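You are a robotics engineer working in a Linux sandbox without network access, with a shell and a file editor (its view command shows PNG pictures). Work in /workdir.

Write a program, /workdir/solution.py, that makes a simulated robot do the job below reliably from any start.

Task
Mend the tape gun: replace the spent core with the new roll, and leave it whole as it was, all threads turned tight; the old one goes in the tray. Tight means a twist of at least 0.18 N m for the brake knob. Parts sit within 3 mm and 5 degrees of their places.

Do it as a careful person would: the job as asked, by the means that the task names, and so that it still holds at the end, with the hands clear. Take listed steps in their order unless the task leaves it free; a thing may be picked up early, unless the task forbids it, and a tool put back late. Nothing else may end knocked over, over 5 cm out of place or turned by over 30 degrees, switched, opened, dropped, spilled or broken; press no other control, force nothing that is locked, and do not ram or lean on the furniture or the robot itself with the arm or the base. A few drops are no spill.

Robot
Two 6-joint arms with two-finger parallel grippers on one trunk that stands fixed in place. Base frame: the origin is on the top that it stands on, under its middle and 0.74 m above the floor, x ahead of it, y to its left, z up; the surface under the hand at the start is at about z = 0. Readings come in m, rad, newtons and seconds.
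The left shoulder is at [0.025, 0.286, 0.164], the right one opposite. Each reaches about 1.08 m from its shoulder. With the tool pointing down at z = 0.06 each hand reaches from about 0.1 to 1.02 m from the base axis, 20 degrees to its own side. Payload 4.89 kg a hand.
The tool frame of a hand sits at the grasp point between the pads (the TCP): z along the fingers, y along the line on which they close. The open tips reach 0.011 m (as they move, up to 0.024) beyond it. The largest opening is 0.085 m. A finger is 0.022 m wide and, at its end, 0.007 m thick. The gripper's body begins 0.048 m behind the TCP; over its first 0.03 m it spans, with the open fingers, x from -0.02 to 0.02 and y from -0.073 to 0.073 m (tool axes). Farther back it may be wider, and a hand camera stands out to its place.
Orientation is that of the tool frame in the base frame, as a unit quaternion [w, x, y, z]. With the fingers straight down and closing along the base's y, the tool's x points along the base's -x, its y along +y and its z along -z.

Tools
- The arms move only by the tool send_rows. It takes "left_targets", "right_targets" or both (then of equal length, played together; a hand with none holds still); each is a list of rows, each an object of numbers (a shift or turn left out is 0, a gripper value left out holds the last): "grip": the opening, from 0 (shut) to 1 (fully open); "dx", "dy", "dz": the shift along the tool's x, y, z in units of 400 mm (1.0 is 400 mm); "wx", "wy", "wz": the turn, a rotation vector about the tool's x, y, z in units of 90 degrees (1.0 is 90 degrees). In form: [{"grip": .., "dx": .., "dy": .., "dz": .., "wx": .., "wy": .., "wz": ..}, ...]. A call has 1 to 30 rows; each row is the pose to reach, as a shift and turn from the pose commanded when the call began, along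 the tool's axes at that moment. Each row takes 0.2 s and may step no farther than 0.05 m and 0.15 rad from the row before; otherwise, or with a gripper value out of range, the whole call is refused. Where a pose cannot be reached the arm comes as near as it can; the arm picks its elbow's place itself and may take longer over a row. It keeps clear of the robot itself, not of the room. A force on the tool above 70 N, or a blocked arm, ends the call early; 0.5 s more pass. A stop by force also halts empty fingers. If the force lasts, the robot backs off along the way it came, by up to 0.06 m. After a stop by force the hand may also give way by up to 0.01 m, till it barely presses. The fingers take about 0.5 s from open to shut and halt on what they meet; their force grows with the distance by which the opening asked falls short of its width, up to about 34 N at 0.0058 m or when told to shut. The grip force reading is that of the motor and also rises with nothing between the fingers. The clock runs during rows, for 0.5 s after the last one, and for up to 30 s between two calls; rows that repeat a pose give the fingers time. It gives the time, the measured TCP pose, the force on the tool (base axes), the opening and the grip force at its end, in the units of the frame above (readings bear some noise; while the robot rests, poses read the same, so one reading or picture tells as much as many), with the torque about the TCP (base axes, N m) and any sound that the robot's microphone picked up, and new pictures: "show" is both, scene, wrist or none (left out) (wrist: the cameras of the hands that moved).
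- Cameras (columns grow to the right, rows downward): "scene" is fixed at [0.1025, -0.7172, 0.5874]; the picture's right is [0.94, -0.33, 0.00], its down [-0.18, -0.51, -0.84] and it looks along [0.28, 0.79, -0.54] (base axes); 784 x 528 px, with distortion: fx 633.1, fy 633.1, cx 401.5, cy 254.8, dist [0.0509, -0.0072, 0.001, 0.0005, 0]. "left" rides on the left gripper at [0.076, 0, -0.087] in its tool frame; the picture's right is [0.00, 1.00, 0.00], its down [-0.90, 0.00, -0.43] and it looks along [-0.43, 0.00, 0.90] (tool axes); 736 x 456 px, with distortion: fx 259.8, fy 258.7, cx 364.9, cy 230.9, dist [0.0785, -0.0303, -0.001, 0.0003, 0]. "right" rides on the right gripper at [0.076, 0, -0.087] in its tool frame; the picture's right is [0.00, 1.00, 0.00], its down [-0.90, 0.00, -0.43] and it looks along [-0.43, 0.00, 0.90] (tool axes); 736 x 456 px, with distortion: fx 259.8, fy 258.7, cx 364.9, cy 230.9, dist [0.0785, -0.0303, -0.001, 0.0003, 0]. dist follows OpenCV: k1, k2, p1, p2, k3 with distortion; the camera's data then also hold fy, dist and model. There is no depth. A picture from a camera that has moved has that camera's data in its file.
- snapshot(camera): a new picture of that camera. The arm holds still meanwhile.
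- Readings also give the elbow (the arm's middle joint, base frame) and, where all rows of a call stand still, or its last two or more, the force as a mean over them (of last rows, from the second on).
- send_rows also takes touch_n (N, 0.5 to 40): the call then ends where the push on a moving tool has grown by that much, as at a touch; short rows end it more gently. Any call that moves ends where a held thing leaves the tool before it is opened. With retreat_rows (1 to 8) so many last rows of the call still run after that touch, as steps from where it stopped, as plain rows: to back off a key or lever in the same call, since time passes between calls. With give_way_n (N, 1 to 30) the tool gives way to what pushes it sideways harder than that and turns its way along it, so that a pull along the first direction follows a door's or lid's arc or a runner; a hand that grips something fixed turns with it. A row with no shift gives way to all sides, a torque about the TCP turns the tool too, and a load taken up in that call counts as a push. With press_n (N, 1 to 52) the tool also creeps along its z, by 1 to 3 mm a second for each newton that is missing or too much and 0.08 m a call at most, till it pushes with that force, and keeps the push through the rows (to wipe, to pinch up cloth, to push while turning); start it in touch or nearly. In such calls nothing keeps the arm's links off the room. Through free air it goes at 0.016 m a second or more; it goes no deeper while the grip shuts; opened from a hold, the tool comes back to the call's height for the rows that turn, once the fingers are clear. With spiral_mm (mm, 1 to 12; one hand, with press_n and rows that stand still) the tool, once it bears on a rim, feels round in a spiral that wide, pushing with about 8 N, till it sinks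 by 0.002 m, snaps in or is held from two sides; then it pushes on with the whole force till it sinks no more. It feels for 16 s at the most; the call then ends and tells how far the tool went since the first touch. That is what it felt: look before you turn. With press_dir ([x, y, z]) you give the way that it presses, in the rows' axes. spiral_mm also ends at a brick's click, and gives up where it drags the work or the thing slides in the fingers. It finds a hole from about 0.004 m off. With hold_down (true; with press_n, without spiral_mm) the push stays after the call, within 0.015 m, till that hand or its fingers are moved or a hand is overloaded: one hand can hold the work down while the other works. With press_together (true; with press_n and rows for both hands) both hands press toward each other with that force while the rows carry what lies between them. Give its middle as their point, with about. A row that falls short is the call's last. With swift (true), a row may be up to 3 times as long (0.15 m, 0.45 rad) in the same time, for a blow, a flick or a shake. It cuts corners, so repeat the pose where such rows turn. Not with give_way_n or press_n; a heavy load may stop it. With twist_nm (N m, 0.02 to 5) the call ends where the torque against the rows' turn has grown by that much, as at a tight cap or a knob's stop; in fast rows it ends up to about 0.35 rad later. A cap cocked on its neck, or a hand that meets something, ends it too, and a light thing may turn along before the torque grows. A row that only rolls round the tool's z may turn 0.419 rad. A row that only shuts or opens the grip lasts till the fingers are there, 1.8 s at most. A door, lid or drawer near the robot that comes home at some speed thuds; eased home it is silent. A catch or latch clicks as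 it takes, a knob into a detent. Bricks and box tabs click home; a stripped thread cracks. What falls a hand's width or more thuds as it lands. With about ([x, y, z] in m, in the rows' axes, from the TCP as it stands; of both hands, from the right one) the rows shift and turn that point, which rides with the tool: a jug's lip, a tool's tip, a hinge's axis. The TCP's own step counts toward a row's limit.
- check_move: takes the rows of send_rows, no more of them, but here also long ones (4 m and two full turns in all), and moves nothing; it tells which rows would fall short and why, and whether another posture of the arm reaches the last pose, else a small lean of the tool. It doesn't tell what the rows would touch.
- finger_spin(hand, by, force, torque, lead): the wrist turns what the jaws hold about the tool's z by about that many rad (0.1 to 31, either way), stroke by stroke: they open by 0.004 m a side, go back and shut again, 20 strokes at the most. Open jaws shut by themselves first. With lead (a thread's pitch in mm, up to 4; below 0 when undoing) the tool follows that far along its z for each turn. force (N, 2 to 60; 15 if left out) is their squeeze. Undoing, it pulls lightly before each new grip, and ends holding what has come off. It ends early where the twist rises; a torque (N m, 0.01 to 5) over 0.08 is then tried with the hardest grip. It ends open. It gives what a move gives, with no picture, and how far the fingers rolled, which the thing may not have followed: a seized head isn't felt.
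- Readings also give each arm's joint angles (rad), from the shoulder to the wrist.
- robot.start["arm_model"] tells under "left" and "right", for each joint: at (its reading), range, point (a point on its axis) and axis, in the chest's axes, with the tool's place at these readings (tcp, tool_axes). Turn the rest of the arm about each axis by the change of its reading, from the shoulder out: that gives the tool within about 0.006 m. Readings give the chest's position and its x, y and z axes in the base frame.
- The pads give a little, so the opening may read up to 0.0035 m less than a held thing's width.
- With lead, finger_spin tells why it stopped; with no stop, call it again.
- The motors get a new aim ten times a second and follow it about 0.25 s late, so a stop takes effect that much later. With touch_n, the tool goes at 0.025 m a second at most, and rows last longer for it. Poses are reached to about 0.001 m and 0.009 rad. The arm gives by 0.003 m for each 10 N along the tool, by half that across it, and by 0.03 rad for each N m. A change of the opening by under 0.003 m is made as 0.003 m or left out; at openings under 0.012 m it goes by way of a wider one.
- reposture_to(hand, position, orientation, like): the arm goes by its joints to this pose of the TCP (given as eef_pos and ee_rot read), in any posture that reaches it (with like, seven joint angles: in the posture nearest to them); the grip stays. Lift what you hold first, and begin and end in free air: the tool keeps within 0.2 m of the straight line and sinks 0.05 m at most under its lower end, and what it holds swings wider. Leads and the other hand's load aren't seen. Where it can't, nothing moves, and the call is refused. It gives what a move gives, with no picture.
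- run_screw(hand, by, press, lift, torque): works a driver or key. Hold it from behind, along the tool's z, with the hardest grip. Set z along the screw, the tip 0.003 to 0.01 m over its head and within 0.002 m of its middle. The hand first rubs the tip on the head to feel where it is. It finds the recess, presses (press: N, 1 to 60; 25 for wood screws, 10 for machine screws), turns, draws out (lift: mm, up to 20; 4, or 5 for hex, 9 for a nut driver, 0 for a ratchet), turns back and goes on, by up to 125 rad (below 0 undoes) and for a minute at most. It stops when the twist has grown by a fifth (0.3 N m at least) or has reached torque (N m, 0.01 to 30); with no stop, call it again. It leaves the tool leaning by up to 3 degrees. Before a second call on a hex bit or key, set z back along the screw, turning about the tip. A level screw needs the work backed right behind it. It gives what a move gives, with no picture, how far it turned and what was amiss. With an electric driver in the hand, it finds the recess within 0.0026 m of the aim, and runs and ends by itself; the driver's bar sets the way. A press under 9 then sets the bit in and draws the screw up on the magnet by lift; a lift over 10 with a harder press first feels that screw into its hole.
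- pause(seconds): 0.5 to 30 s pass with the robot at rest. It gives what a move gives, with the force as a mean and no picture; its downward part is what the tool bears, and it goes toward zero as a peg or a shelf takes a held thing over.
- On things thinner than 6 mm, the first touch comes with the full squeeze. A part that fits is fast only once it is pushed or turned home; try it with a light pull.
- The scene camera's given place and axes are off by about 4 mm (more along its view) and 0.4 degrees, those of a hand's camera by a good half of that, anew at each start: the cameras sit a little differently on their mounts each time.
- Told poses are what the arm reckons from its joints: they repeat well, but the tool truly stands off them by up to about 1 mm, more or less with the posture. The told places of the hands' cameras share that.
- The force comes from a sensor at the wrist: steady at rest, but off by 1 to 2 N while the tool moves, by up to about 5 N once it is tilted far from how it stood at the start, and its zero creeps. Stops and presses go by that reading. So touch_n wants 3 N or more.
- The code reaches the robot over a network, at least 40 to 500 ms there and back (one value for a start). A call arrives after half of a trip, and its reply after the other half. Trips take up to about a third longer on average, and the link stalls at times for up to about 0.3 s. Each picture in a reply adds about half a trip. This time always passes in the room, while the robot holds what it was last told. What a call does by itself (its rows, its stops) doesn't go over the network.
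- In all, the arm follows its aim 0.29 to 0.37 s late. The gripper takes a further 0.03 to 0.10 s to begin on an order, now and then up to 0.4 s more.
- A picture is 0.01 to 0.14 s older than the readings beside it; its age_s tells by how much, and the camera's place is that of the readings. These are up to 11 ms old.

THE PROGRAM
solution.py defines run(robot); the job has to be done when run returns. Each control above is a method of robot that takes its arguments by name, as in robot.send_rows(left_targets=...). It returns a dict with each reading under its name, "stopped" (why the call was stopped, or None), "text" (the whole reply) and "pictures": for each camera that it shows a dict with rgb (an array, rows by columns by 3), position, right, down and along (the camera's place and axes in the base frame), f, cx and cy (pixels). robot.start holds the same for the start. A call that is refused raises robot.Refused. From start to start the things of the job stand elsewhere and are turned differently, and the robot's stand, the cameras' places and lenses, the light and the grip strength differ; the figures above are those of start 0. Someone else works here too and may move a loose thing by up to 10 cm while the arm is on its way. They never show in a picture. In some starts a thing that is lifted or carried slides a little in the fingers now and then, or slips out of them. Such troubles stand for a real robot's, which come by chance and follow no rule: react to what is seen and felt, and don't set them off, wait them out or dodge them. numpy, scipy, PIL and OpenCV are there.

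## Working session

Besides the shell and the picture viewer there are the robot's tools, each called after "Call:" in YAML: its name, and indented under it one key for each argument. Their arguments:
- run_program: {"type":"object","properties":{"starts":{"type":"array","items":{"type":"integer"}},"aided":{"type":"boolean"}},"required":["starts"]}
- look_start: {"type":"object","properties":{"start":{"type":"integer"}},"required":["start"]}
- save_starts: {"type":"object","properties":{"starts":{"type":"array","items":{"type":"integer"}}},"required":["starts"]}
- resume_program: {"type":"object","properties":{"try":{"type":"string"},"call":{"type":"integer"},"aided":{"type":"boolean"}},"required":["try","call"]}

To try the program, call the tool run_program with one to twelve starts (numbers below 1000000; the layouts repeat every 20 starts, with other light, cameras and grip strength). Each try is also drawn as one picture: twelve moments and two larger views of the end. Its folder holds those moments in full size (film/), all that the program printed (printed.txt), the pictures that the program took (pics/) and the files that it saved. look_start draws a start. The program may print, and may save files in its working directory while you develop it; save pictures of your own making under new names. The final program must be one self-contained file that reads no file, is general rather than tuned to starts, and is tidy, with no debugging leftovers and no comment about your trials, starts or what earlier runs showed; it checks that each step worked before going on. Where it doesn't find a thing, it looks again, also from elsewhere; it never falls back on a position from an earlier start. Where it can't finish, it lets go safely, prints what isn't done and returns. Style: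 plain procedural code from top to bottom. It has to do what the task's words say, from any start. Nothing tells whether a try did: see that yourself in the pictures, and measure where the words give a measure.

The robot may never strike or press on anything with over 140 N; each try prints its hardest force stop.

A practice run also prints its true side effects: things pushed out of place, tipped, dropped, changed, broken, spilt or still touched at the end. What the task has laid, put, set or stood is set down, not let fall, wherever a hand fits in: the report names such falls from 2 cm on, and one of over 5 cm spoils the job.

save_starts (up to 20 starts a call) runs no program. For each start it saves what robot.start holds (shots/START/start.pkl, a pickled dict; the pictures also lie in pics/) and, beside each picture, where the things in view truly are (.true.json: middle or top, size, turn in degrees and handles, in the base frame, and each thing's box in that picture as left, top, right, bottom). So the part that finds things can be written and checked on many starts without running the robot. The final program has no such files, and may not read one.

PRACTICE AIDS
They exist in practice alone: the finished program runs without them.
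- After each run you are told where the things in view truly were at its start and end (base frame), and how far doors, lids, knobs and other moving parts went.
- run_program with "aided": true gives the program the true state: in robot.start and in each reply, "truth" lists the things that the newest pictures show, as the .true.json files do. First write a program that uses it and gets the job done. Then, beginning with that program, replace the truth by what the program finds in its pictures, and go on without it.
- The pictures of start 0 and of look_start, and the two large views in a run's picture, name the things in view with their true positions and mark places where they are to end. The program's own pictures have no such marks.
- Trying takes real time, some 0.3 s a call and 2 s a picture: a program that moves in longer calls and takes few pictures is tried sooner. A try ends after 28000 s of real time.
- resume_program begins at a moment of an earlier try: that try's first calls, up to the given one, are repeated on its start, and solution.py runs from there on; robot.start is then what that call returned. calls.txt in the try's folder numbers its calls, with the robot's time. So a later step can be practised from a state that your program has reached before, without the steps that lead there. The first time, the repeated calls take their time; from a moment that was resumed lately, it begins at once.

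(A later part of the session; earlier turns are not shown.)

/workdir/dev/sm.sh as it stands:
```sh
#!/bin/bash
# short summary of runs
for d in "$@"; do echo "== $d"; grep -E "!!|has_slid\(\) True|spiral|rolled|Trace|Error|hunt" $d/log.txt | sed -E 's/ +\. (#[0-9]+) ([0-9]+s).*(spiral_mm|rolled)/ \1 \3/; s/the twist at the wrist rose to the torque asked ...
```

```bash
cd /workdir; dev/sm.sh runs/014_*; for s in 103 107; do grep -B1 "has_slid" runs/014_start$s/log.txt | grep -A1 "search() knob" | cut -c1-130; done
```

```text
== runs/014_start102
 #201 spiral_mm': 5} the right tool went since the first touch: [-0.0028, -0.0046, -0.0023]
 #290 rolled: 0.279 | strokes: 2 | stopped: OK
!! The tape gun is reloaded.
== runs/014_start103
  = has_slid() True expected [407.3 22.7 105.7] h101.9 t0.3 
!! Trying to screw the knob back tight: the knob slid in the fingers.
  = has_slid() True expected [407.0 22.2 106.0] h101.2 t0.5 
!! Trying to screw the knob back tight: the knob slid in the fingers.
 #357 rolled: 0.436 | strokes: 2 | stopped: OK
!! The tape gun is reloaded.
== runs/014_start104
!! Trying to take the disc off: the disc slipped out of the fingers.
 > hunt(disc)
!! Trying to put the disc back: the disc slipped out of the fingers.
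  > hunt(disc)
  > hunt(disc)
  > hunt(disc)
  > hunt(disc)
  > hunt(disc)
 #388 rolled: 0.716 | strokes: 2 | stopped: OK
!! The tape gun is reloaded.
== runs/014_start105
!! Trying to take the knob off: the knob does not come off.
!! Trying to put the spent core in the tray: the core slipped out of the fingers.
 > hunt(core)
!! Trying to put the new roll on: the roll is no longer where it was.
  > hunt(roll)
 #349 spiral_mm': 5} the right tool went since the first touch: [0.0053, -0.0019, -0.0023]
!! Trying to screw the knob back tight: the knob slipped out of the fingers.
   > hunt(knob)
 #474 rolled: 0.89 | strokes: 2 | stopped: OK
!! The tape gun is reloaded.
== runs/014_start106
 #285 rolled: 0.628 | strokes: 2 | stopped: OK
!! The tape gun is reloaded.
== runs/014_start107
  = has_slid() True expected [410.1 21.3 105.4] h101.9 t0.4 
!! Trying to screw the knob back tight: the knob slid in the fingers.
 #328 rolled: 0.628 | strokes: 2 | stopped: OK
!! The tape gun is reloaded.
== runs/014_start108
!! Trying to put the new roll on: the roll slipped out of the fingers.
  > hunt(roll)
  = has_slid() True expected [409.5 -28.1 95.3] h-0.2 t0.3 
 #321 rolled: 0.716 | strokes: 2 | stopped: OK
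!! The tape gun is reloaded.
== runs/014_start109
!! Trying to put the disc back: the disc slipped out of the fingers.
  > hunt(disc)
 #319 rolled: 0.681 | strokes: 2 | stopped: OK
!! The tape gun is reloaded.
== runs/014_start110
 #286 rolled: 0.716 | strokes: 2 | stopped: OK
!! The tape gun is reloaded.
== runs/014_start111
 #286 rolled: 0.803 | strokes: 2 | stopped: OK
!! The tape gun is reloaded.
  = search() knob [410.9 22.9 110.5] h-177.0 t6.0 q0.63 TRUE [408 22 106] y-59 t0 
  = has_slid() True expected [407.3 22.7 105.7] h101.9 t0.3 
--
  = search() knob [410.1 22.1 111.5] h-177.3 t5.3 q0.75 TRUE [407 22 107] y23 t1 
  = has_slid() True expected [407.0 22.2 106.0] h101.2 t0.5 
--
  = search() knob [408.0 22.3 109.0] h-177.0 t4.5 q0.72 TRUE [406 22 106] y105 t1 
  = has_slid() False expected [407.0 22.3 106.3] h100.9 t0.2 
  = search() knob [413.7 21.3 110.4] h-177.0 t6.2 q0.82 TRUE [410 21 106] y-59 t0 
  = has_slid() True expected [410.1 21.3 105.4] h101.9 t0.4 
--
  = search() knob [410.9 21.9 106.2] h-177.1 t6.1 q0.80 TRUE [410 23 106] y22 t0 
  = has_slid() False expected [409.8 22.6 105.8] h101.7 t0.2 
```

```bash
cd /workdir; sed -n '/> unscrew/,/does not come off/p' runs/014_start105/log.txt | awk '/does not come off/{exit} {print}' | tail -n +1 | cut -c1-125 | sed -n '1,22p;50,75p'; grep -n -A12 "does not come off" runs/014_start105/log.txt | cut -c1-125
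```

```text
 > unscrew()
  . #22 35s l [242.4 151.8 219.8] [11.8 0.0 -0.0] F[-0.5 0.2 0.3] T[-0.02 -0.07 -0.01] w64.5  
  . #23 37s l [222.5 28.0 119.3] [11.4 2.7 -11.6] F[0.1 0.4 0.4] T[-0.08 0.01 0.01] w64.5  
  . #24 41s l [242.6 32.3 39.5] [11.4 2.4 -11.5] F[0.0 -0.3 0.7] T[0.04 -0.01 0.03] w64.5 {'touch_n': 6} 
  . #25 42s l [242.5 32.3 39.6] [11.4 2.4 -11.6] F[-0.3 -0.8 0.5] T[0.24 0.09 0.03] w36.7  
  . #26 43s r [407.3 19.6 134.8] [-0.1 -0.2 0.0] F[-0.1 0.4 0.6] T[-0.06 -0.01 0.00] w68.0  
  . #27 snap v009
  . #28 46s r [407.2 19.6 135.3] [80.2 -0.1 -0.1] F[-0.1 0.1 0.2] T[0.00 -0.03 -0.01] w68.0  
  . #29 snap v010
  = near() knob [408.7 20.8 87.0] h-0.0 t0.0 q0.74 
  = measure(knob) [408.7 20.8 87.0] h-0.0 t0.0 q0.74 TRUE [408 21 88] y81 t0 
  . #30 49s r [408.2 20.8 134.8] [-105.2 -0.1 0.1] F[-0.7 0.1 0.7] T[-0.01 -0.09 -0.01] w42.0  
  . #31 50s r [408.1 21.0 131.8] [-105.1 -0.1 0.1] F[-0.3 -0.2 1.5] T[0.04 -0.05 0.00] w42.0  
  . #32 51s r [408.1 20.9 131.8] [-105.1 -0.1 0.1] F[-0.1 -0.5 1.4] T[0.08 -0.02 0.00] w42.0  
  . #33 52s r [409.5 20.7 131.6] [-105.1 -0.1 0.1] F[-0.5 0.6 1.2] T[-0.09 -0.08 0.00] w42.0  
  . #34 54s r [409.1 20.3 106.4] [-105.1 -0.1 0.1] F[-0.3 -0.3 1.4] T[0.05 -0.05 0.00] w42.0 {'touch_n': 8} 
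  . #35 55s r [408.9 20.4 106.3] [-105.1 0.1 0.1] F[-1.9 0.3 1.1] T[0.13 0.07 0.07] w29.3  
  . #36 59s r [408.7 20.8 107.1] [183.1 0.2 -0.1] F[-0.9 -0.2 0.9] T[0.21 0.07 -0.02] w28.8  
  . #37 60s r [408.7 20.8 107.1] [183.1 0.2 -0.1] F[0.1 -0.3 0.3] T[0.06 0.02 -0.01] w40.7  
  . #38 64s r [409.1 21.0 107.4] [-105.1 0.0 0.2] F[0.0 0.3 0.9] T[-0.03 -0.01 0.00] w40.7  
  . #39 65s r [409.1 21.0 107.4] [-105.0 0.1 0.1] F[0.1 0.4 1.1] T[-0.06 0.00 0.00] w40.7  
  . #40 66s r [409.1 21.0 107.4] [-105.0 0.1 0.1] F[0.1 0.5 0.9] T[-0.07 0.01 0.00] w40.7 {'touch_n': 8} 
  . #68 117s r [409.2 20.9 111.9] [-105.0 0.0 0.3] F[-0.3 -0.3 0.7] T[0.05 -0.05 0.00] w40.7  
  . #69 118s r [409.2 20.9 111.9] [-105.0 0.0 0.3] F[-0.3 -0.4 0.6] T[0.07 -0.05 0.00] w40.7 {'touch_n': 8} 
  . #70 119s r [408.7 21.0 111.5] [-105.0 0.0 0.3] F[-0.5 -0.6 1.2] T[0.12 -0.02 -0.01] w28.4  
  . #71 123s r [408.7 20.9 112.2] [183.1 0.2 0.0] F[-0.8 0.7 0.9] T[0.02 0.00 -0.03] w28.4  
  . #72 124s r [408.4 21.0 113.7] [183.0 0.2 -0.2] F[-1.5 0.5 -4.8] T[0.03 -0.14 -0.04] w28.4  
  . #73 125s r [408.3 21.3 112.5] [183.1 0.3 0.0] F[-0.5 0.0 0.6] T[0.14 0.12 -0.01] w28.4  
  . #74 126s r [409.2 20.4 112.6] [183.0 -0.0 0.3] F[0.1 0.4 1.0] T[-0.06 0.01 0.00] w40.7  
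  . #75 130s r [408.7 20.8 112.0] [-105.1 -0.1 0.2] F[0.3 0.4 1.7] T[-0.05 0.04 0.00] w40.7  
  . #76 131s r [408.0 21.5 112.9] [-105.0 0.2 -0.3] F[-0.4 0.3 0.3] T[-0.04 -0.06 -0.01] w40.7  
  . #77 132s r [408.8 21.0 112.1] [-104.9 -0.1 0.1] F[-0.4 -0.1 0.9] T[0.01 -0.07 0.00] w40.7  
  . #78 133s r [408.7 21.0 112.1] [-104.9 -0.1 0.1] F[-0.4 0.3 1.2] T[-0.04 -0.07 0.01] w40.7 {'touch_n': 8} 
  . #79 134s r [408.6 21.0 112.2] [-104.9 -0.1 0.1] F[-0.6 0.1 1.7] T[0.00 0.07 0.00] w28.4  
  . #80 138s r [408.4 20.8 112.9] [183.1 0.1 0.0] F[-1.6 0.7 0.9] T[-0.04 -0.09 -0.02] w28.4  
  . #81 140s r [408.4 20.8 114.3] [183.1 0.1 -0.2] F[-2.4 0.1 -4.2] T[0.05 -0.21 0.01] w28.4  
  . #82 140s r [408.6 20.6 113.0] [183.1 0.1 0.0] F[-3.3 1.3 0.0] T[-0.10 0.00 0.01] w28.4  
  . #83 142s r [409.3 20.8 112.4] [183.1 0.1 0.0] F[-0.1 -0.4 1.2] T[0.06 -0.02 0.00] w40.7  
  . #84 145s r [409.2 20.6 113.1] [-105.2 -0.0 0.3] F[-0.3 0.4 0.4] T[-0.05 -0.04 0.00] w40.7  
  . #85 146s r [408.5 19.8 112.9] [-105.1 -0.5 -0.1] F[0.1 0.6 0.6] T[-0.07 0.01 0.00] w40.7  
  . #86 147s r [408.5 21.3 111.8] [-105.1 -0.0 0.3] F[-0.2 0.4 0.7] T[-0.04 -0.04 0.01] w40.7  
  . #87 148s r [408.8 21.4 113.0] [-105.1 -0.0 0.3] F[0.1 0.4 1.0] T[-0.04 0.01 0.00] w40.7 {'touch_n': 8} 
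  . #88 149s r [408.8 21.3 113.0] [-105.1 0.2 -0.0] F[0.8 0.2 1.3] T[-0.12 0.01 0.00] w28.4  
  . #89 153s r [408.4 21.3 113.7] [182.9 0.1 0.1] F[-0.6 0.1 1.9] T[-0.03 -0.10 0.00] w28.4  
  . #90 155s r [408.4 21.3 116.4] [182.7 0.1 0.1] F[-0.4 -0.1 1.0] T[0.02 -0.06 -0.01] w28.4  
  . #91 156s r [408.4 21.0 120.7] [182.7 0.1 0.1] F[-0.6 0.6 0.0] T[-0.06 -0.09 -0.02] w28.4  
  . #92 157s r [408.7 21.0 113.5] [182.7 -0.0 0.1] F[0.7 0.3 2.0] T[-0.10 0.01 0.01] w28.4  
  . #93 158s r [408.7 21.1 113.5] [182.7 -0.0 0.1] F[-0.1 0.5 1.6] T[-0.07 -0.03 0.00] w40.7  
167:!! Trying to take the knob off: the knob does not come off.
168-> back_off()
169- . #150 258s r [408.5 20.3 114.1] [-105.0 0.0 0.2] F[-0.5 -0.2 1.3] T[0.04 -0.09 -0.01] w52.8  
170- . #151 259s r [408.2 20.1 219.9] [-105.0 0.0 0.2] F[-1.2 0.3 0.4] T[-0.04 -0.18 -0.02] w52.8  
171- . #152 260s l [242.1 32.4 40.0] [11.5 2.4 -11.9] F[0.3 -0.2 -0.1] T[0.00 0.01 0.04] w64.0  
172- . #153 262s l [222.8 31.9 160.6] [11.4 2.3 -11.9] F[0.4 -0.5 -0.7] T[0.05 0.01 0.04] w64.0  
173- . #154 266s l [359.2 620.5 339.8] [0.2 -0.2 -0.2] F[-0.4 -0.1 -0.1] T[0.02 -0.07 0.00] w64.0  
174-> lay_out(knob)
175- . #155 270s r [408.4 20.7 134.9] [0.0 0.0 0.1] F[0.2 0.2 1.0] T[-0.01 0.02 0.01] w68.9  
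176- . #156 snap v011
177- . #157 272s r [408.4 20.8 134.8] [79.9 -0.1 0.1] F[-0.3 0.1 0.2] T[-0.01 -0.04 0.00] w68.9  
178- . #158 snap v012
179- = near() knob [408.9 21.3 94.7] h-177.0 t0.3 q0.80 
```

```bash
cd /workdir; ls; ls dev; wc -l dev/final.py; sed -n 1,330p dev/final.py
```

```text
dev
pics
runs
shots
solution.py
start0
base.py
build.sh
e1.py
e2.py
e3.py
e4.py
e5.py
e6.py
e7.py
f1.py
f2.py
f3.py
final.py
ft.py
g1.py
g2.py
g3.py
g4.py
g5.py
harness.py
lg.sh
mont.py
per.py
sm.sh
t1.py
t2.py
t3.py
vis.py
x1.py
899 dev/final.py
"""Reloads the tape gun: knob and disc off, spent core into the tray, new roll on, disc and knob back.

The right hand does the work and all the looking; the left holds the gun while the knob is turned.
Things are found by matching models of their edges to pictures of the right hand's camera.
Lengths are in metres, angles in degrees. A pose is a pair (middle, rotation matrix).
"""
import cv2
import numpy as np
from scipy.spatial.transform import Rotation as Rot

UP = np.array([0., 0., 1.])
LEVEL = np.eye(3)
DOWN = np.diag([-1., 1., -1.])
BOARD = 0.009
CRUISE = 0.135
PITCH = 0.00125
TIGHT = (0.38, 0.28)
TRIES = 7
SEEN = 0.5

# seat: height of the middle when mounted. wall, depth: the grasp point, out from the axis and up from the middle.
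PARTS = {
    'knob': dict(radius=0.015, half=0.009, seat=0.087, wall=0., depth=0.019, width=0.0293, opening=0.55),
    'disc': dict(radius=0.047, half=0.0075, seat=0.0708, wall=0., depth=0.0215, width=0.0256, opening=0.55),
    'core': dict(radius=0.0425, half=0.024, seat=0.0395, wall=0.0403, depth=0.034, width=0.0054, opening=0.25),
    'roll': dict(radius=0.058, half=0.024, seat=0.0395, wall=0.048, depth=0.03, width=0.0207, opening=0.4),
}

# Which of the three shifts and three turns of a pose are unknown.
SLIDES = np.array([1, 1, 0, 0, 0, 0])
SLIDES_AND_TURNS = np.array([1, 1, 0, 0, 0, 1])
TUMBLES = np.array([1, 1, 1, 1, 1, 0])

reading, aim, poses, held = {}, {}, {}, {}
mount = np.zeros(6)


class Mishap(Exception):
    """A step did not work, but can be tried again."""


# ---------------------------------------------------------------- edge models

def ring(radius, height, end=1, wall=0, at=(0, 0)):
    """Points of a circular edge: place, direction, and the normals of the two faces that it is seen from."""
    turn = np.linspace(0, 2 * np.pi, int(np.clip(2000 * radius, 12, 72)), endpoint=False)
    out = np.stack([np.cos(turn), np.sin(turn), 0 * turn], 1)
    return np.hstack([out * radius + [*at, height], np.cross(UP, out), 0 * out + end * UP, out * wall])


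def line(start, end, gap=0.003):
    """Points of a straight edge that is seen from above."""
    length = np.linalg.norm(np.subtract(end, start))
    points = np.linspace(start, end, int(length / gap) + 3)[1:-1]
    return np.hstack([points, np.tile([*np.subtract(end, start) / length, *UP, 0, 0, 0], (len(points), 1))])


def outline(height, corners, gap=0.003):
    return np.vstack([line((*a, height), (*b, height), gap) for a, b in zip(corners, corners[1:] + corners[:1])])


def box(x0, x1, y0, y1):
    return [(x0, y0), (x1, y0), (x1, y1), (x0, y1)]


def spun(angle):
    return Rot.from_euler('z', angle, degrees=True).as_matrix()


def heading(turn):
    return np.degrees(np.arctan2(turn[1, 0], turn[0, 0]))


def tilt(turn):
    return np.degrees(np.arccos(np.clip(turn[2, 2], -1, 1)))


# The gun's origin is the foot of its spindle; x points to the roller and y to the handle.
RIBS = [[tuple(spun(angle)[:2, :2] @ corner) for corner in box(0.013, 0.032, -0.003, 0.003)] for angle in (90, 210, 330)]
BRACKET = [(0.080, 0.017), (0.080, 0.031), (0.086, 0.068), (0.097, 0.0765), (0.110, 0.067), (0.120, 0.021)]
HANDLE = [(-0.003, 0.085), (0.034, 0.09), (-0.008, 0.205), (-0.044, 0.195)]
HANDLE_GRIP = np.array([-0.0149, 0.165, 0.04])
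FRAME = [ring(0.0048, 0.0695, at=(0.0985, 0.0642)), ring(0.0036, 0.0695, at=(0.0853, 0.023)), outline(0.0685, BRACKET),
         outline(0.041, [(-0.0065, 0.126), (0.008, 0.1265), (-0.013, 0.193), (-0.0295, 0.187)])]
HUB = [ring(0.013, 0.062), ring(0.003, 0.0915), *[outline(0.059, rib) for rib in RIBS]]
EDGES = {name: np.vstack(edges) for name, edges in {
    'knob': [ring(0.015, 0.009, 1, 1), ring(0.004, 0.009), ring(0.015, -0.004, -1, 1), ring(0.009, -0.009, -1),
             ring(0.004, -0.009, -1)],
    'disc': [ring(0.047, -0.0045), ring(0.047, -0.0075, -1, 1), ring(0.013, 0.0075, 1, 1), ring(0.0042, 0.0075),
             ring(0.0042, -0.0075, -1)],
    'core': [ring(radius, 0.024 * end, end, wall) for end in (1, -1) for radius, wall in ((0.0425, 1), (0.038, 0))],
    'roll': [ring(radius, 0.024 * end, end, wall) for end in (1, -1)
             for radius, wall in ((0.058, 1), (0.0425, 0), (0.038, 0))],
    'tray': [outline(0.039, box(-0.075, 0.075, -0.07, 0.07), 0.006)],
    'leaflet': [line((0, -0.21, BOARD), (0, 0.21, BOARD), 0.008),
                *[line((0, y, BOARD), (0.19, y, 0.274), 0.008) for y in (-0.21, 0.21)]],
    'top': [ring(0.015, 0.096), ring(0.004, 0.096), ring(0.047, 0.0663)],
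    'gun with knob': [*FRAME, ring(0.015, 0.096), ring(0.004, 0.096), ring(0.047, 0.0663)],
    'gun with disc': [*FRAME, ring(0.013, 0.0783), ring(0.003, 0.0915), ring(0.047, 0.0663)],
    'gun with core': [*FRAME, *HUB, ring(0.038, 0.0635), ring(0.0425, 0.0635)],
    'gun bare': [*FRAME, *HUB, ring(0.045, 0.0155)],
}.items()}


# ---------------------------------------------------------------- pictures

def gripper_boxes(width):
    """The extents, in the tool's axes, of boxes that stand for the fingers, their knuckles and the gripper's body."""
    inner = width / 2
    tip = np.sqrt(0.057 ** 2 - (inner - 0.005) ** 2) - 0.0325
    spans = np.array([[(-0.011, 0.011), (inner, inner + 0.008), (tip - 0.04, tip)],
                      [(-0.018, 0.018), (inner, inner + 0.016), (-0.07, tip - 0.033)],
                      [(-0.018, 0.018), (inner, inner + 0.03), (-0.07, tip - 0.044)],
                      [(-0.02, 0.02), (0, 0.05), (-0.07, -0.048)]])
    return [*spans, *spans * [[1], [-1], [1]]]


def filled(spans, gap=1.):
    """Points that fill a box; with a wide gap, its corners."""
    ticks = [np.linspace(low, high, int(abs(high - low) / gap) + 2) for low, high in spans]
    return np.stack(np.meshgrid(*ticks), -1).reshape(-1, 3)


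def camera(view, error=None):
    """The camera's place and axes, corrected for how it sits on its mount."""
    error = mount if error is None else error
    return view['eye'] + error[:3] @ view['axes'], Rot.from_rotvec(error[3:]).as_matrix() @ view['axes']


def project(view, points, error=None):
    eye, axes = camera(view, error)
    seen = (points - eye) @ axes.T
    return seen[..., :2] / np.maximum(seen[..., 2:], 1e-3) * view['focal'] + view['centre']


def prepare(picture, tcp, tool, width):
    """Straightens a picture and works out where its edges are and which way they run."""
    view = dict(eye=np.array(picture['position']), axes=np.array([picture[k] for k in ('right', 'down', 'along')]),
                focal=np.array([picture['f'], picture.get('fy', picture['f'])]),
                centre=np.array([picture['cx'], picture['cy']]))
    lens = np.array([[view['focal'][0], 0, picture['cx']], [0, view['focal'][1], picture['cy']], [0, 0, 1]])
    rows, columns = picture['rgb'].shape[:2]
    u, v = cv2.initUndistortRectifyMap(lens, np.array(picture.get('dist', [0.] * 5)), None, lens, (columns, rows), cv2.CV_32F)
    rgb = cv2.GaussianBlur(picture['rgb'].astype(np.float32), (0, 0), 0.8)
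    view['log'] = np.log(cv2.remap(rgb, u, v, cv2.INTER_LINEAR, borderMode=cv2.BORDER_REPLICATE) + 30)
    clear = ((u > 0) & (v > 0) & (u < columns - 1) & (v < rows - 1)).astype(np.uint8)
    for spans in gripper_boxes(width):
        cv2.fillConvexPoly(clear, cv2.convexHull(project(view, tcp + filled(spans) @ tool.T).astype(np.int32)), 0)
    view['clear'] = cv2.erode(clear, np.ones((7, 7)), borderValue=0).astype(np.float32)
    gx, gy = (cv2.Sobel(view['log'], -1, dx, 1 - dx) / 8 * view['clear'][..., None] for dx in (1, 0))
    power = (gx * gx + gy * gy).sum(2)
    view['gx'], view['gy'] = gx, gy
    view['floor'] = 3 * max(np.sqrt(np.median(power[view['clear'] > 0])), 0.003)
    grain = np.dstack([(gy * gy - gx * gx).sum(2), -2 * (gx * gy).sum(2)]) / (power + view['floor'] ** 2)[..., None]
    ways = np.arange(8) * np.pi / 4
    view['runs'] = (grain @ np.array([np.cos(ways), np.sin(ways)])).astype(np.float32)
    return view


def facing(edges, eyes):
    """Which edge points are turned towards each of the eyes, given in the thing's own axes."""
    least = 0.1 * np.linalg.norm(eyes, axis=1)[:, None]
    end, wall = (eyes @ normal.T - (edges[:, :3] * normal).sum(1) > least for normal in (edges[:, 6:9], edges[:, 9:]))
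    return end | wall


def rate(views, edges, middles, turns, slack=0.):
    """For each pose, the share of the edges that the pictures show, give or take the slack."""
    shown, visible, expected = np.zeros((3, len(middles)))
    points, ways = edges[:, :3].T.astype(np.float32), edges[:, 3:6].T.astype(np.float32)
    for view in views:
        eye, axes = camera(view)
        runs, clear = view['runs'], view['clear']
        size = 2 * int(slack * view['focal'][0] / (eye[2] - 0.04)) + 1
        if size > 1:
            runs = cv2.dilate(cv2.blur(runs, (3, 3)), np.ones((size, size))) * clear[..., None]
        for first in range(0, len(middles), 1000):
            some = slice(first, first + 1000)
            turn = (axes @ turns[some]).astype(np.float32)
            seen = turn @ points + ((middles[some] - eye) @ axes.T).astype(np.float32)[..., None]
            way = turn @ ways
            flat = seen[:, :2] / np.maximum(seen[:, 2:], 1e-3)
            slope = np.arctan2(way[:, 1] - flat[:, 1] * way[:, 2], way[:, 0] - flat[:, 0] * way[:, 2])
            u, v = (np.clip(flat[:, i] * view['focal'][i] + view['centre'][i] + 0.5, 0, clear.shape[1 - i] - 1).astype(int)
                    for i in (0, 1))
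            faces = facing(edges, np.einsum('ni,nij->nj', eye - middles[some], turns[some]))
            shown[some] += (runs[v, u, np.rint(slope * 8 / np.pi).astype(int) % 8] * faces).sum(1)
            visible[some] += (clear[v, u] * faces).sum(1)
            expected[some] += faces.sum(1)
    return shown / np.maximum(visible, 0.6 * expected + 1)


def match(view, edges, middle, turn, reach):
    """Pairs each edge point with the likeliest edge within so many pixels across it."""
    edges = edges[facing(edges, ((camera(view)[0] - middle) @ turn)[None])[0]]
    places = middle + edges[:, :3] @ turn.T
    pixels = project(view, places)
    along = project(view, places + 1e-3 * edges[:, 3:6] @ turn.T) - pixels
    across = along[:, ::-1] * [-1, 1] / (np.linalg.norm(along, axis=1)[:, None] + 1e-9)
    offsets = np.arange(-reach - 0.5, reach + 0.51, 0.25)
    tried = (pixels[:, None] + offsets[:, None] * across[:, None]).astype(np.float32)
    if not len(edges):
        return edges[:, :3], pixels, across, np.zeros(0)
    gx, gy = (cv2.remap(view[name], tried, None, cv2.INTER_LINEAR) for name in ('gx', 'gy'))
    nx, ny = across.T[..., None, None]
    strength = cv2.GaussianBlur(np.linalg.norm(gx * nx + gy * ny, axis=2), (5, 1), 1.)
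    good = np.linalg.norm(gy * nx - gx * ny, axis=2) < 0.6 * strength
    good[:, 1:-1] &= (strength[:, 1:-1] >= strength[:, :-2]) & (strength[:, 1:-1] > strength[:, 2:])
    good[:, [0, -1]] = False
    strength *= good
    best = np.arange(len(edges)), (strength / (strength + view['floor']) * np.exp(-0.5 * (offsets / reach) ** 2)).argmax(1)
    return edges[:, :3], tried[best], across, strength[best] ** 2 / (strength[best] ** 2 + view['floor'] ** 2)


def changed(middle, turn, change):
    """A pose shifted and turned along its own axes."""
    return middle + turn @ change[:3], turn @ Rot.from_rotvec(change[3:6]).as_matrix()


def solve(views, matches, middle, turn, change, spread, pixels):
    """The change of pose, and with twelve numbers of the camera's mount too, that fits the matches best."""
    def misfit(trial):
        place, axes = changed(middle, turn, trial)
        error = trial[6:] if len(trial) > 6 else None
        return np.concatenate([((project(view, place + points @ axes.T, error) - found) * across).sum(1)
                               for view, (points, found, across, _) in zip(views, matches)])

    trust = np.concatenate([pairs[3] for pairs in matches])
    stiffness = (spread + 1e-6) ** -2
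    for scale in np.array([3, 1.5, 1, 1]) * pixels:
        miss = misfit(change)
        slopes = np.stack([(misfit(change + 1e-5 * unit) - miss) / 1e-5 for unit in np.eye(len(change))])
        weighted = slopes * trust / (1 + (miss / scale) ** 2) ** 2
        change = change - np.linalg.solve(weighted @ slopes.T + np.diag(stiffness), weighted @ miss + stiffness * change)
    return change


def fit(views, edges, middle, turn, unknown):
    """Refines a pose that is right to a few pixels. Returns it with the share of edges shown."""
    change = np.zeros(6)
    for reach in (3, 2, 1.5):
        matches = [match(view, edges, *changed(middle, turn, change), reach) for view in views]
        change = solve(views, matches, middle, turn, change, unknown * np.repeat([0.005, 0.1], 3), reach / 2)
    middle, turn = changed(middle, turn, change)
    return middle, turn, rate(views, edges, middle[None], turn[None])[0]


def best_apart(middles, scores, cell, each, count):
    """The best poses, but only so many from each cell of space."""
    order = np.argsort(-scores)[:100 * count]
    cells = np.floor(middles[order] / cell) @ [1, 1e3, 1e6]
    grouped = np.argsort(cells, kind='stable')
    rank = np.arange(len(order)) - np.searchsorted(cells[grouped], cells[grouped])
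    return order[np.sort(grouped[rank < each])][:count]


def lattice(middle, reach, step, turns, axes=LEVEL):
    """All poses with one of the turns and a middle within reach along the axes."""
    ticks = [np.arange(-int(extent / step), int(extent / step) + 1) * step for extent in reach]
    grid = np.stack(np.meshgrid(*ticks), -1).reshape(-1, 3) @ axes.T
    return np.repeat(middle + grid, len(turns), 0), np.tile(turns, (len(grid), 1, 1))


def search(views, edges, middles, turns, unknown, step):
    """Closes in on the best of many poses that lie a step apart. Returns the best few, fitted."""
    random = np.random.default_rng(0)
    size = np.linalg.norm(edges[:, :2], axis=1).mean()
    while step > 0.0016:
        scores = rate(views, edges[::int(1 + 250 * step * min(1, len(edges) / 200))], middles, turns, 0.6 * step)
        keep = np.repeat(best_apart(middles, scores, 0.02, 40, max(40, len(middles) // 100)), 5 * np.count_nonzero(unknown))
        change = random.uniform(-0.7, 0.7, (len(keep), 6)) * unknown * np.repeat([step, step / size], 3)
        middles = middles[keep] + np.einsum('nij,nj->ni', turns[keep], change[:, :3])
        turns = turns[keep] @ Rot.from_rotvec(change[:, 3:]).as_matrix()
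        step *= 0.6
    best = best_apart(middles, rate(views, edges, middles, turns), 0.01, 2, 8)
    return sorted((fit(views, edges, middles[i], turns[i], unknown) for i in best), key=lambda found: -found[2])


def near(views, edges, middle, turn, unknown=SLIDES, reach=0.01):
    """Finds a thing that is within reach, sideways, of where it is thought to be."""
    middles, turns = lattice(middle, (reach, reach, 0), 0.001, [turn], turn)
    return fit(views, edges, middles[rate(views, edges, middles, turns).argmax()], turn, unknown)


def calibrate(views, middle):
    """Works out how the camera sits on its mount, from pictures of the knob and disc from all sides."""
    mount[:] = 0
    single = [near([view], EDGES['top'], middle, LEVEL, np.array([1, 1, 0.6, 0.1, 0.1, 0]), 0.014) for view in views]
    matches = [match(view, EDGES['top'], *found[:2], 1.5) for view, found in zip(views, single)]
    middle = np.mean([found[0] for found in single], 0) * [1, 1, 0]
    change, spread = np.zeros(12), np.r_[0.01 * SLIDES, np.repeat([0.002, 0.0015], 3)]
    for pixels in (6, 1.5, 0.75, 0.75):
        if pixels < 1:
            matches = [match(view, EDGES['top'], middle + change[:3], LEVEL, 1.5) for view in views]
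        change = solve(views, matches, middle, LEVEL, change, spread, pixels)
        mount[:] = change[6:]
    return fit(views, EDGES['top'], middle + change[:3], LEVEL, SLIDES)


# ---------------------------------------------------------------- the hands

def orientation(angles):
    """The tool's axes for a yaw and a lean (about x and y) away from straight down."""
    return Rot.from_rotvec(np.radians([*angles[1:], 0])).as_matrix() @ spun(angles[0]) @ DOWN


def lean_to(axis):
    """The lean that tips the vertical over into an axis."""
    side = np.cross(UP, axis)[:2]
    return np.degrees(np.arctan2(np.linalg.norm(side), axis[2])) * side / (np.linalg.norm(side) + 1e-9)


def pitched(yaw, pitch):
    return np.array([yaw, *spun(yaw)[:2, 1] * pitch])


def tool_pose(hand='right'):
    w, x, y, z = reading[hand + '_ee_rot']
    return np.array(reading[hand + '_eef_pos'], float), Rot.from_quat([x, y, z, w]).as_matrix()


def measured(hand='right'):
    """The hand's place and angles. The joints tell which way round the wrist is wound."""
    place, tool = tool_pose(hand)
    lean = lean_to(-tool[:, 2])
    yaw = heading(DOWN @ orientation([0, *lean]).T @ tool @ DOWN)
    joints = reading[hand + '_joint angles']
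    wound = np.degrees(joints[0] - joints[6]) * (1 if hand == 'right' else -1)
    return np.r_[place, yaw + 360 * round((wound - yaw) / 360), lean]
```

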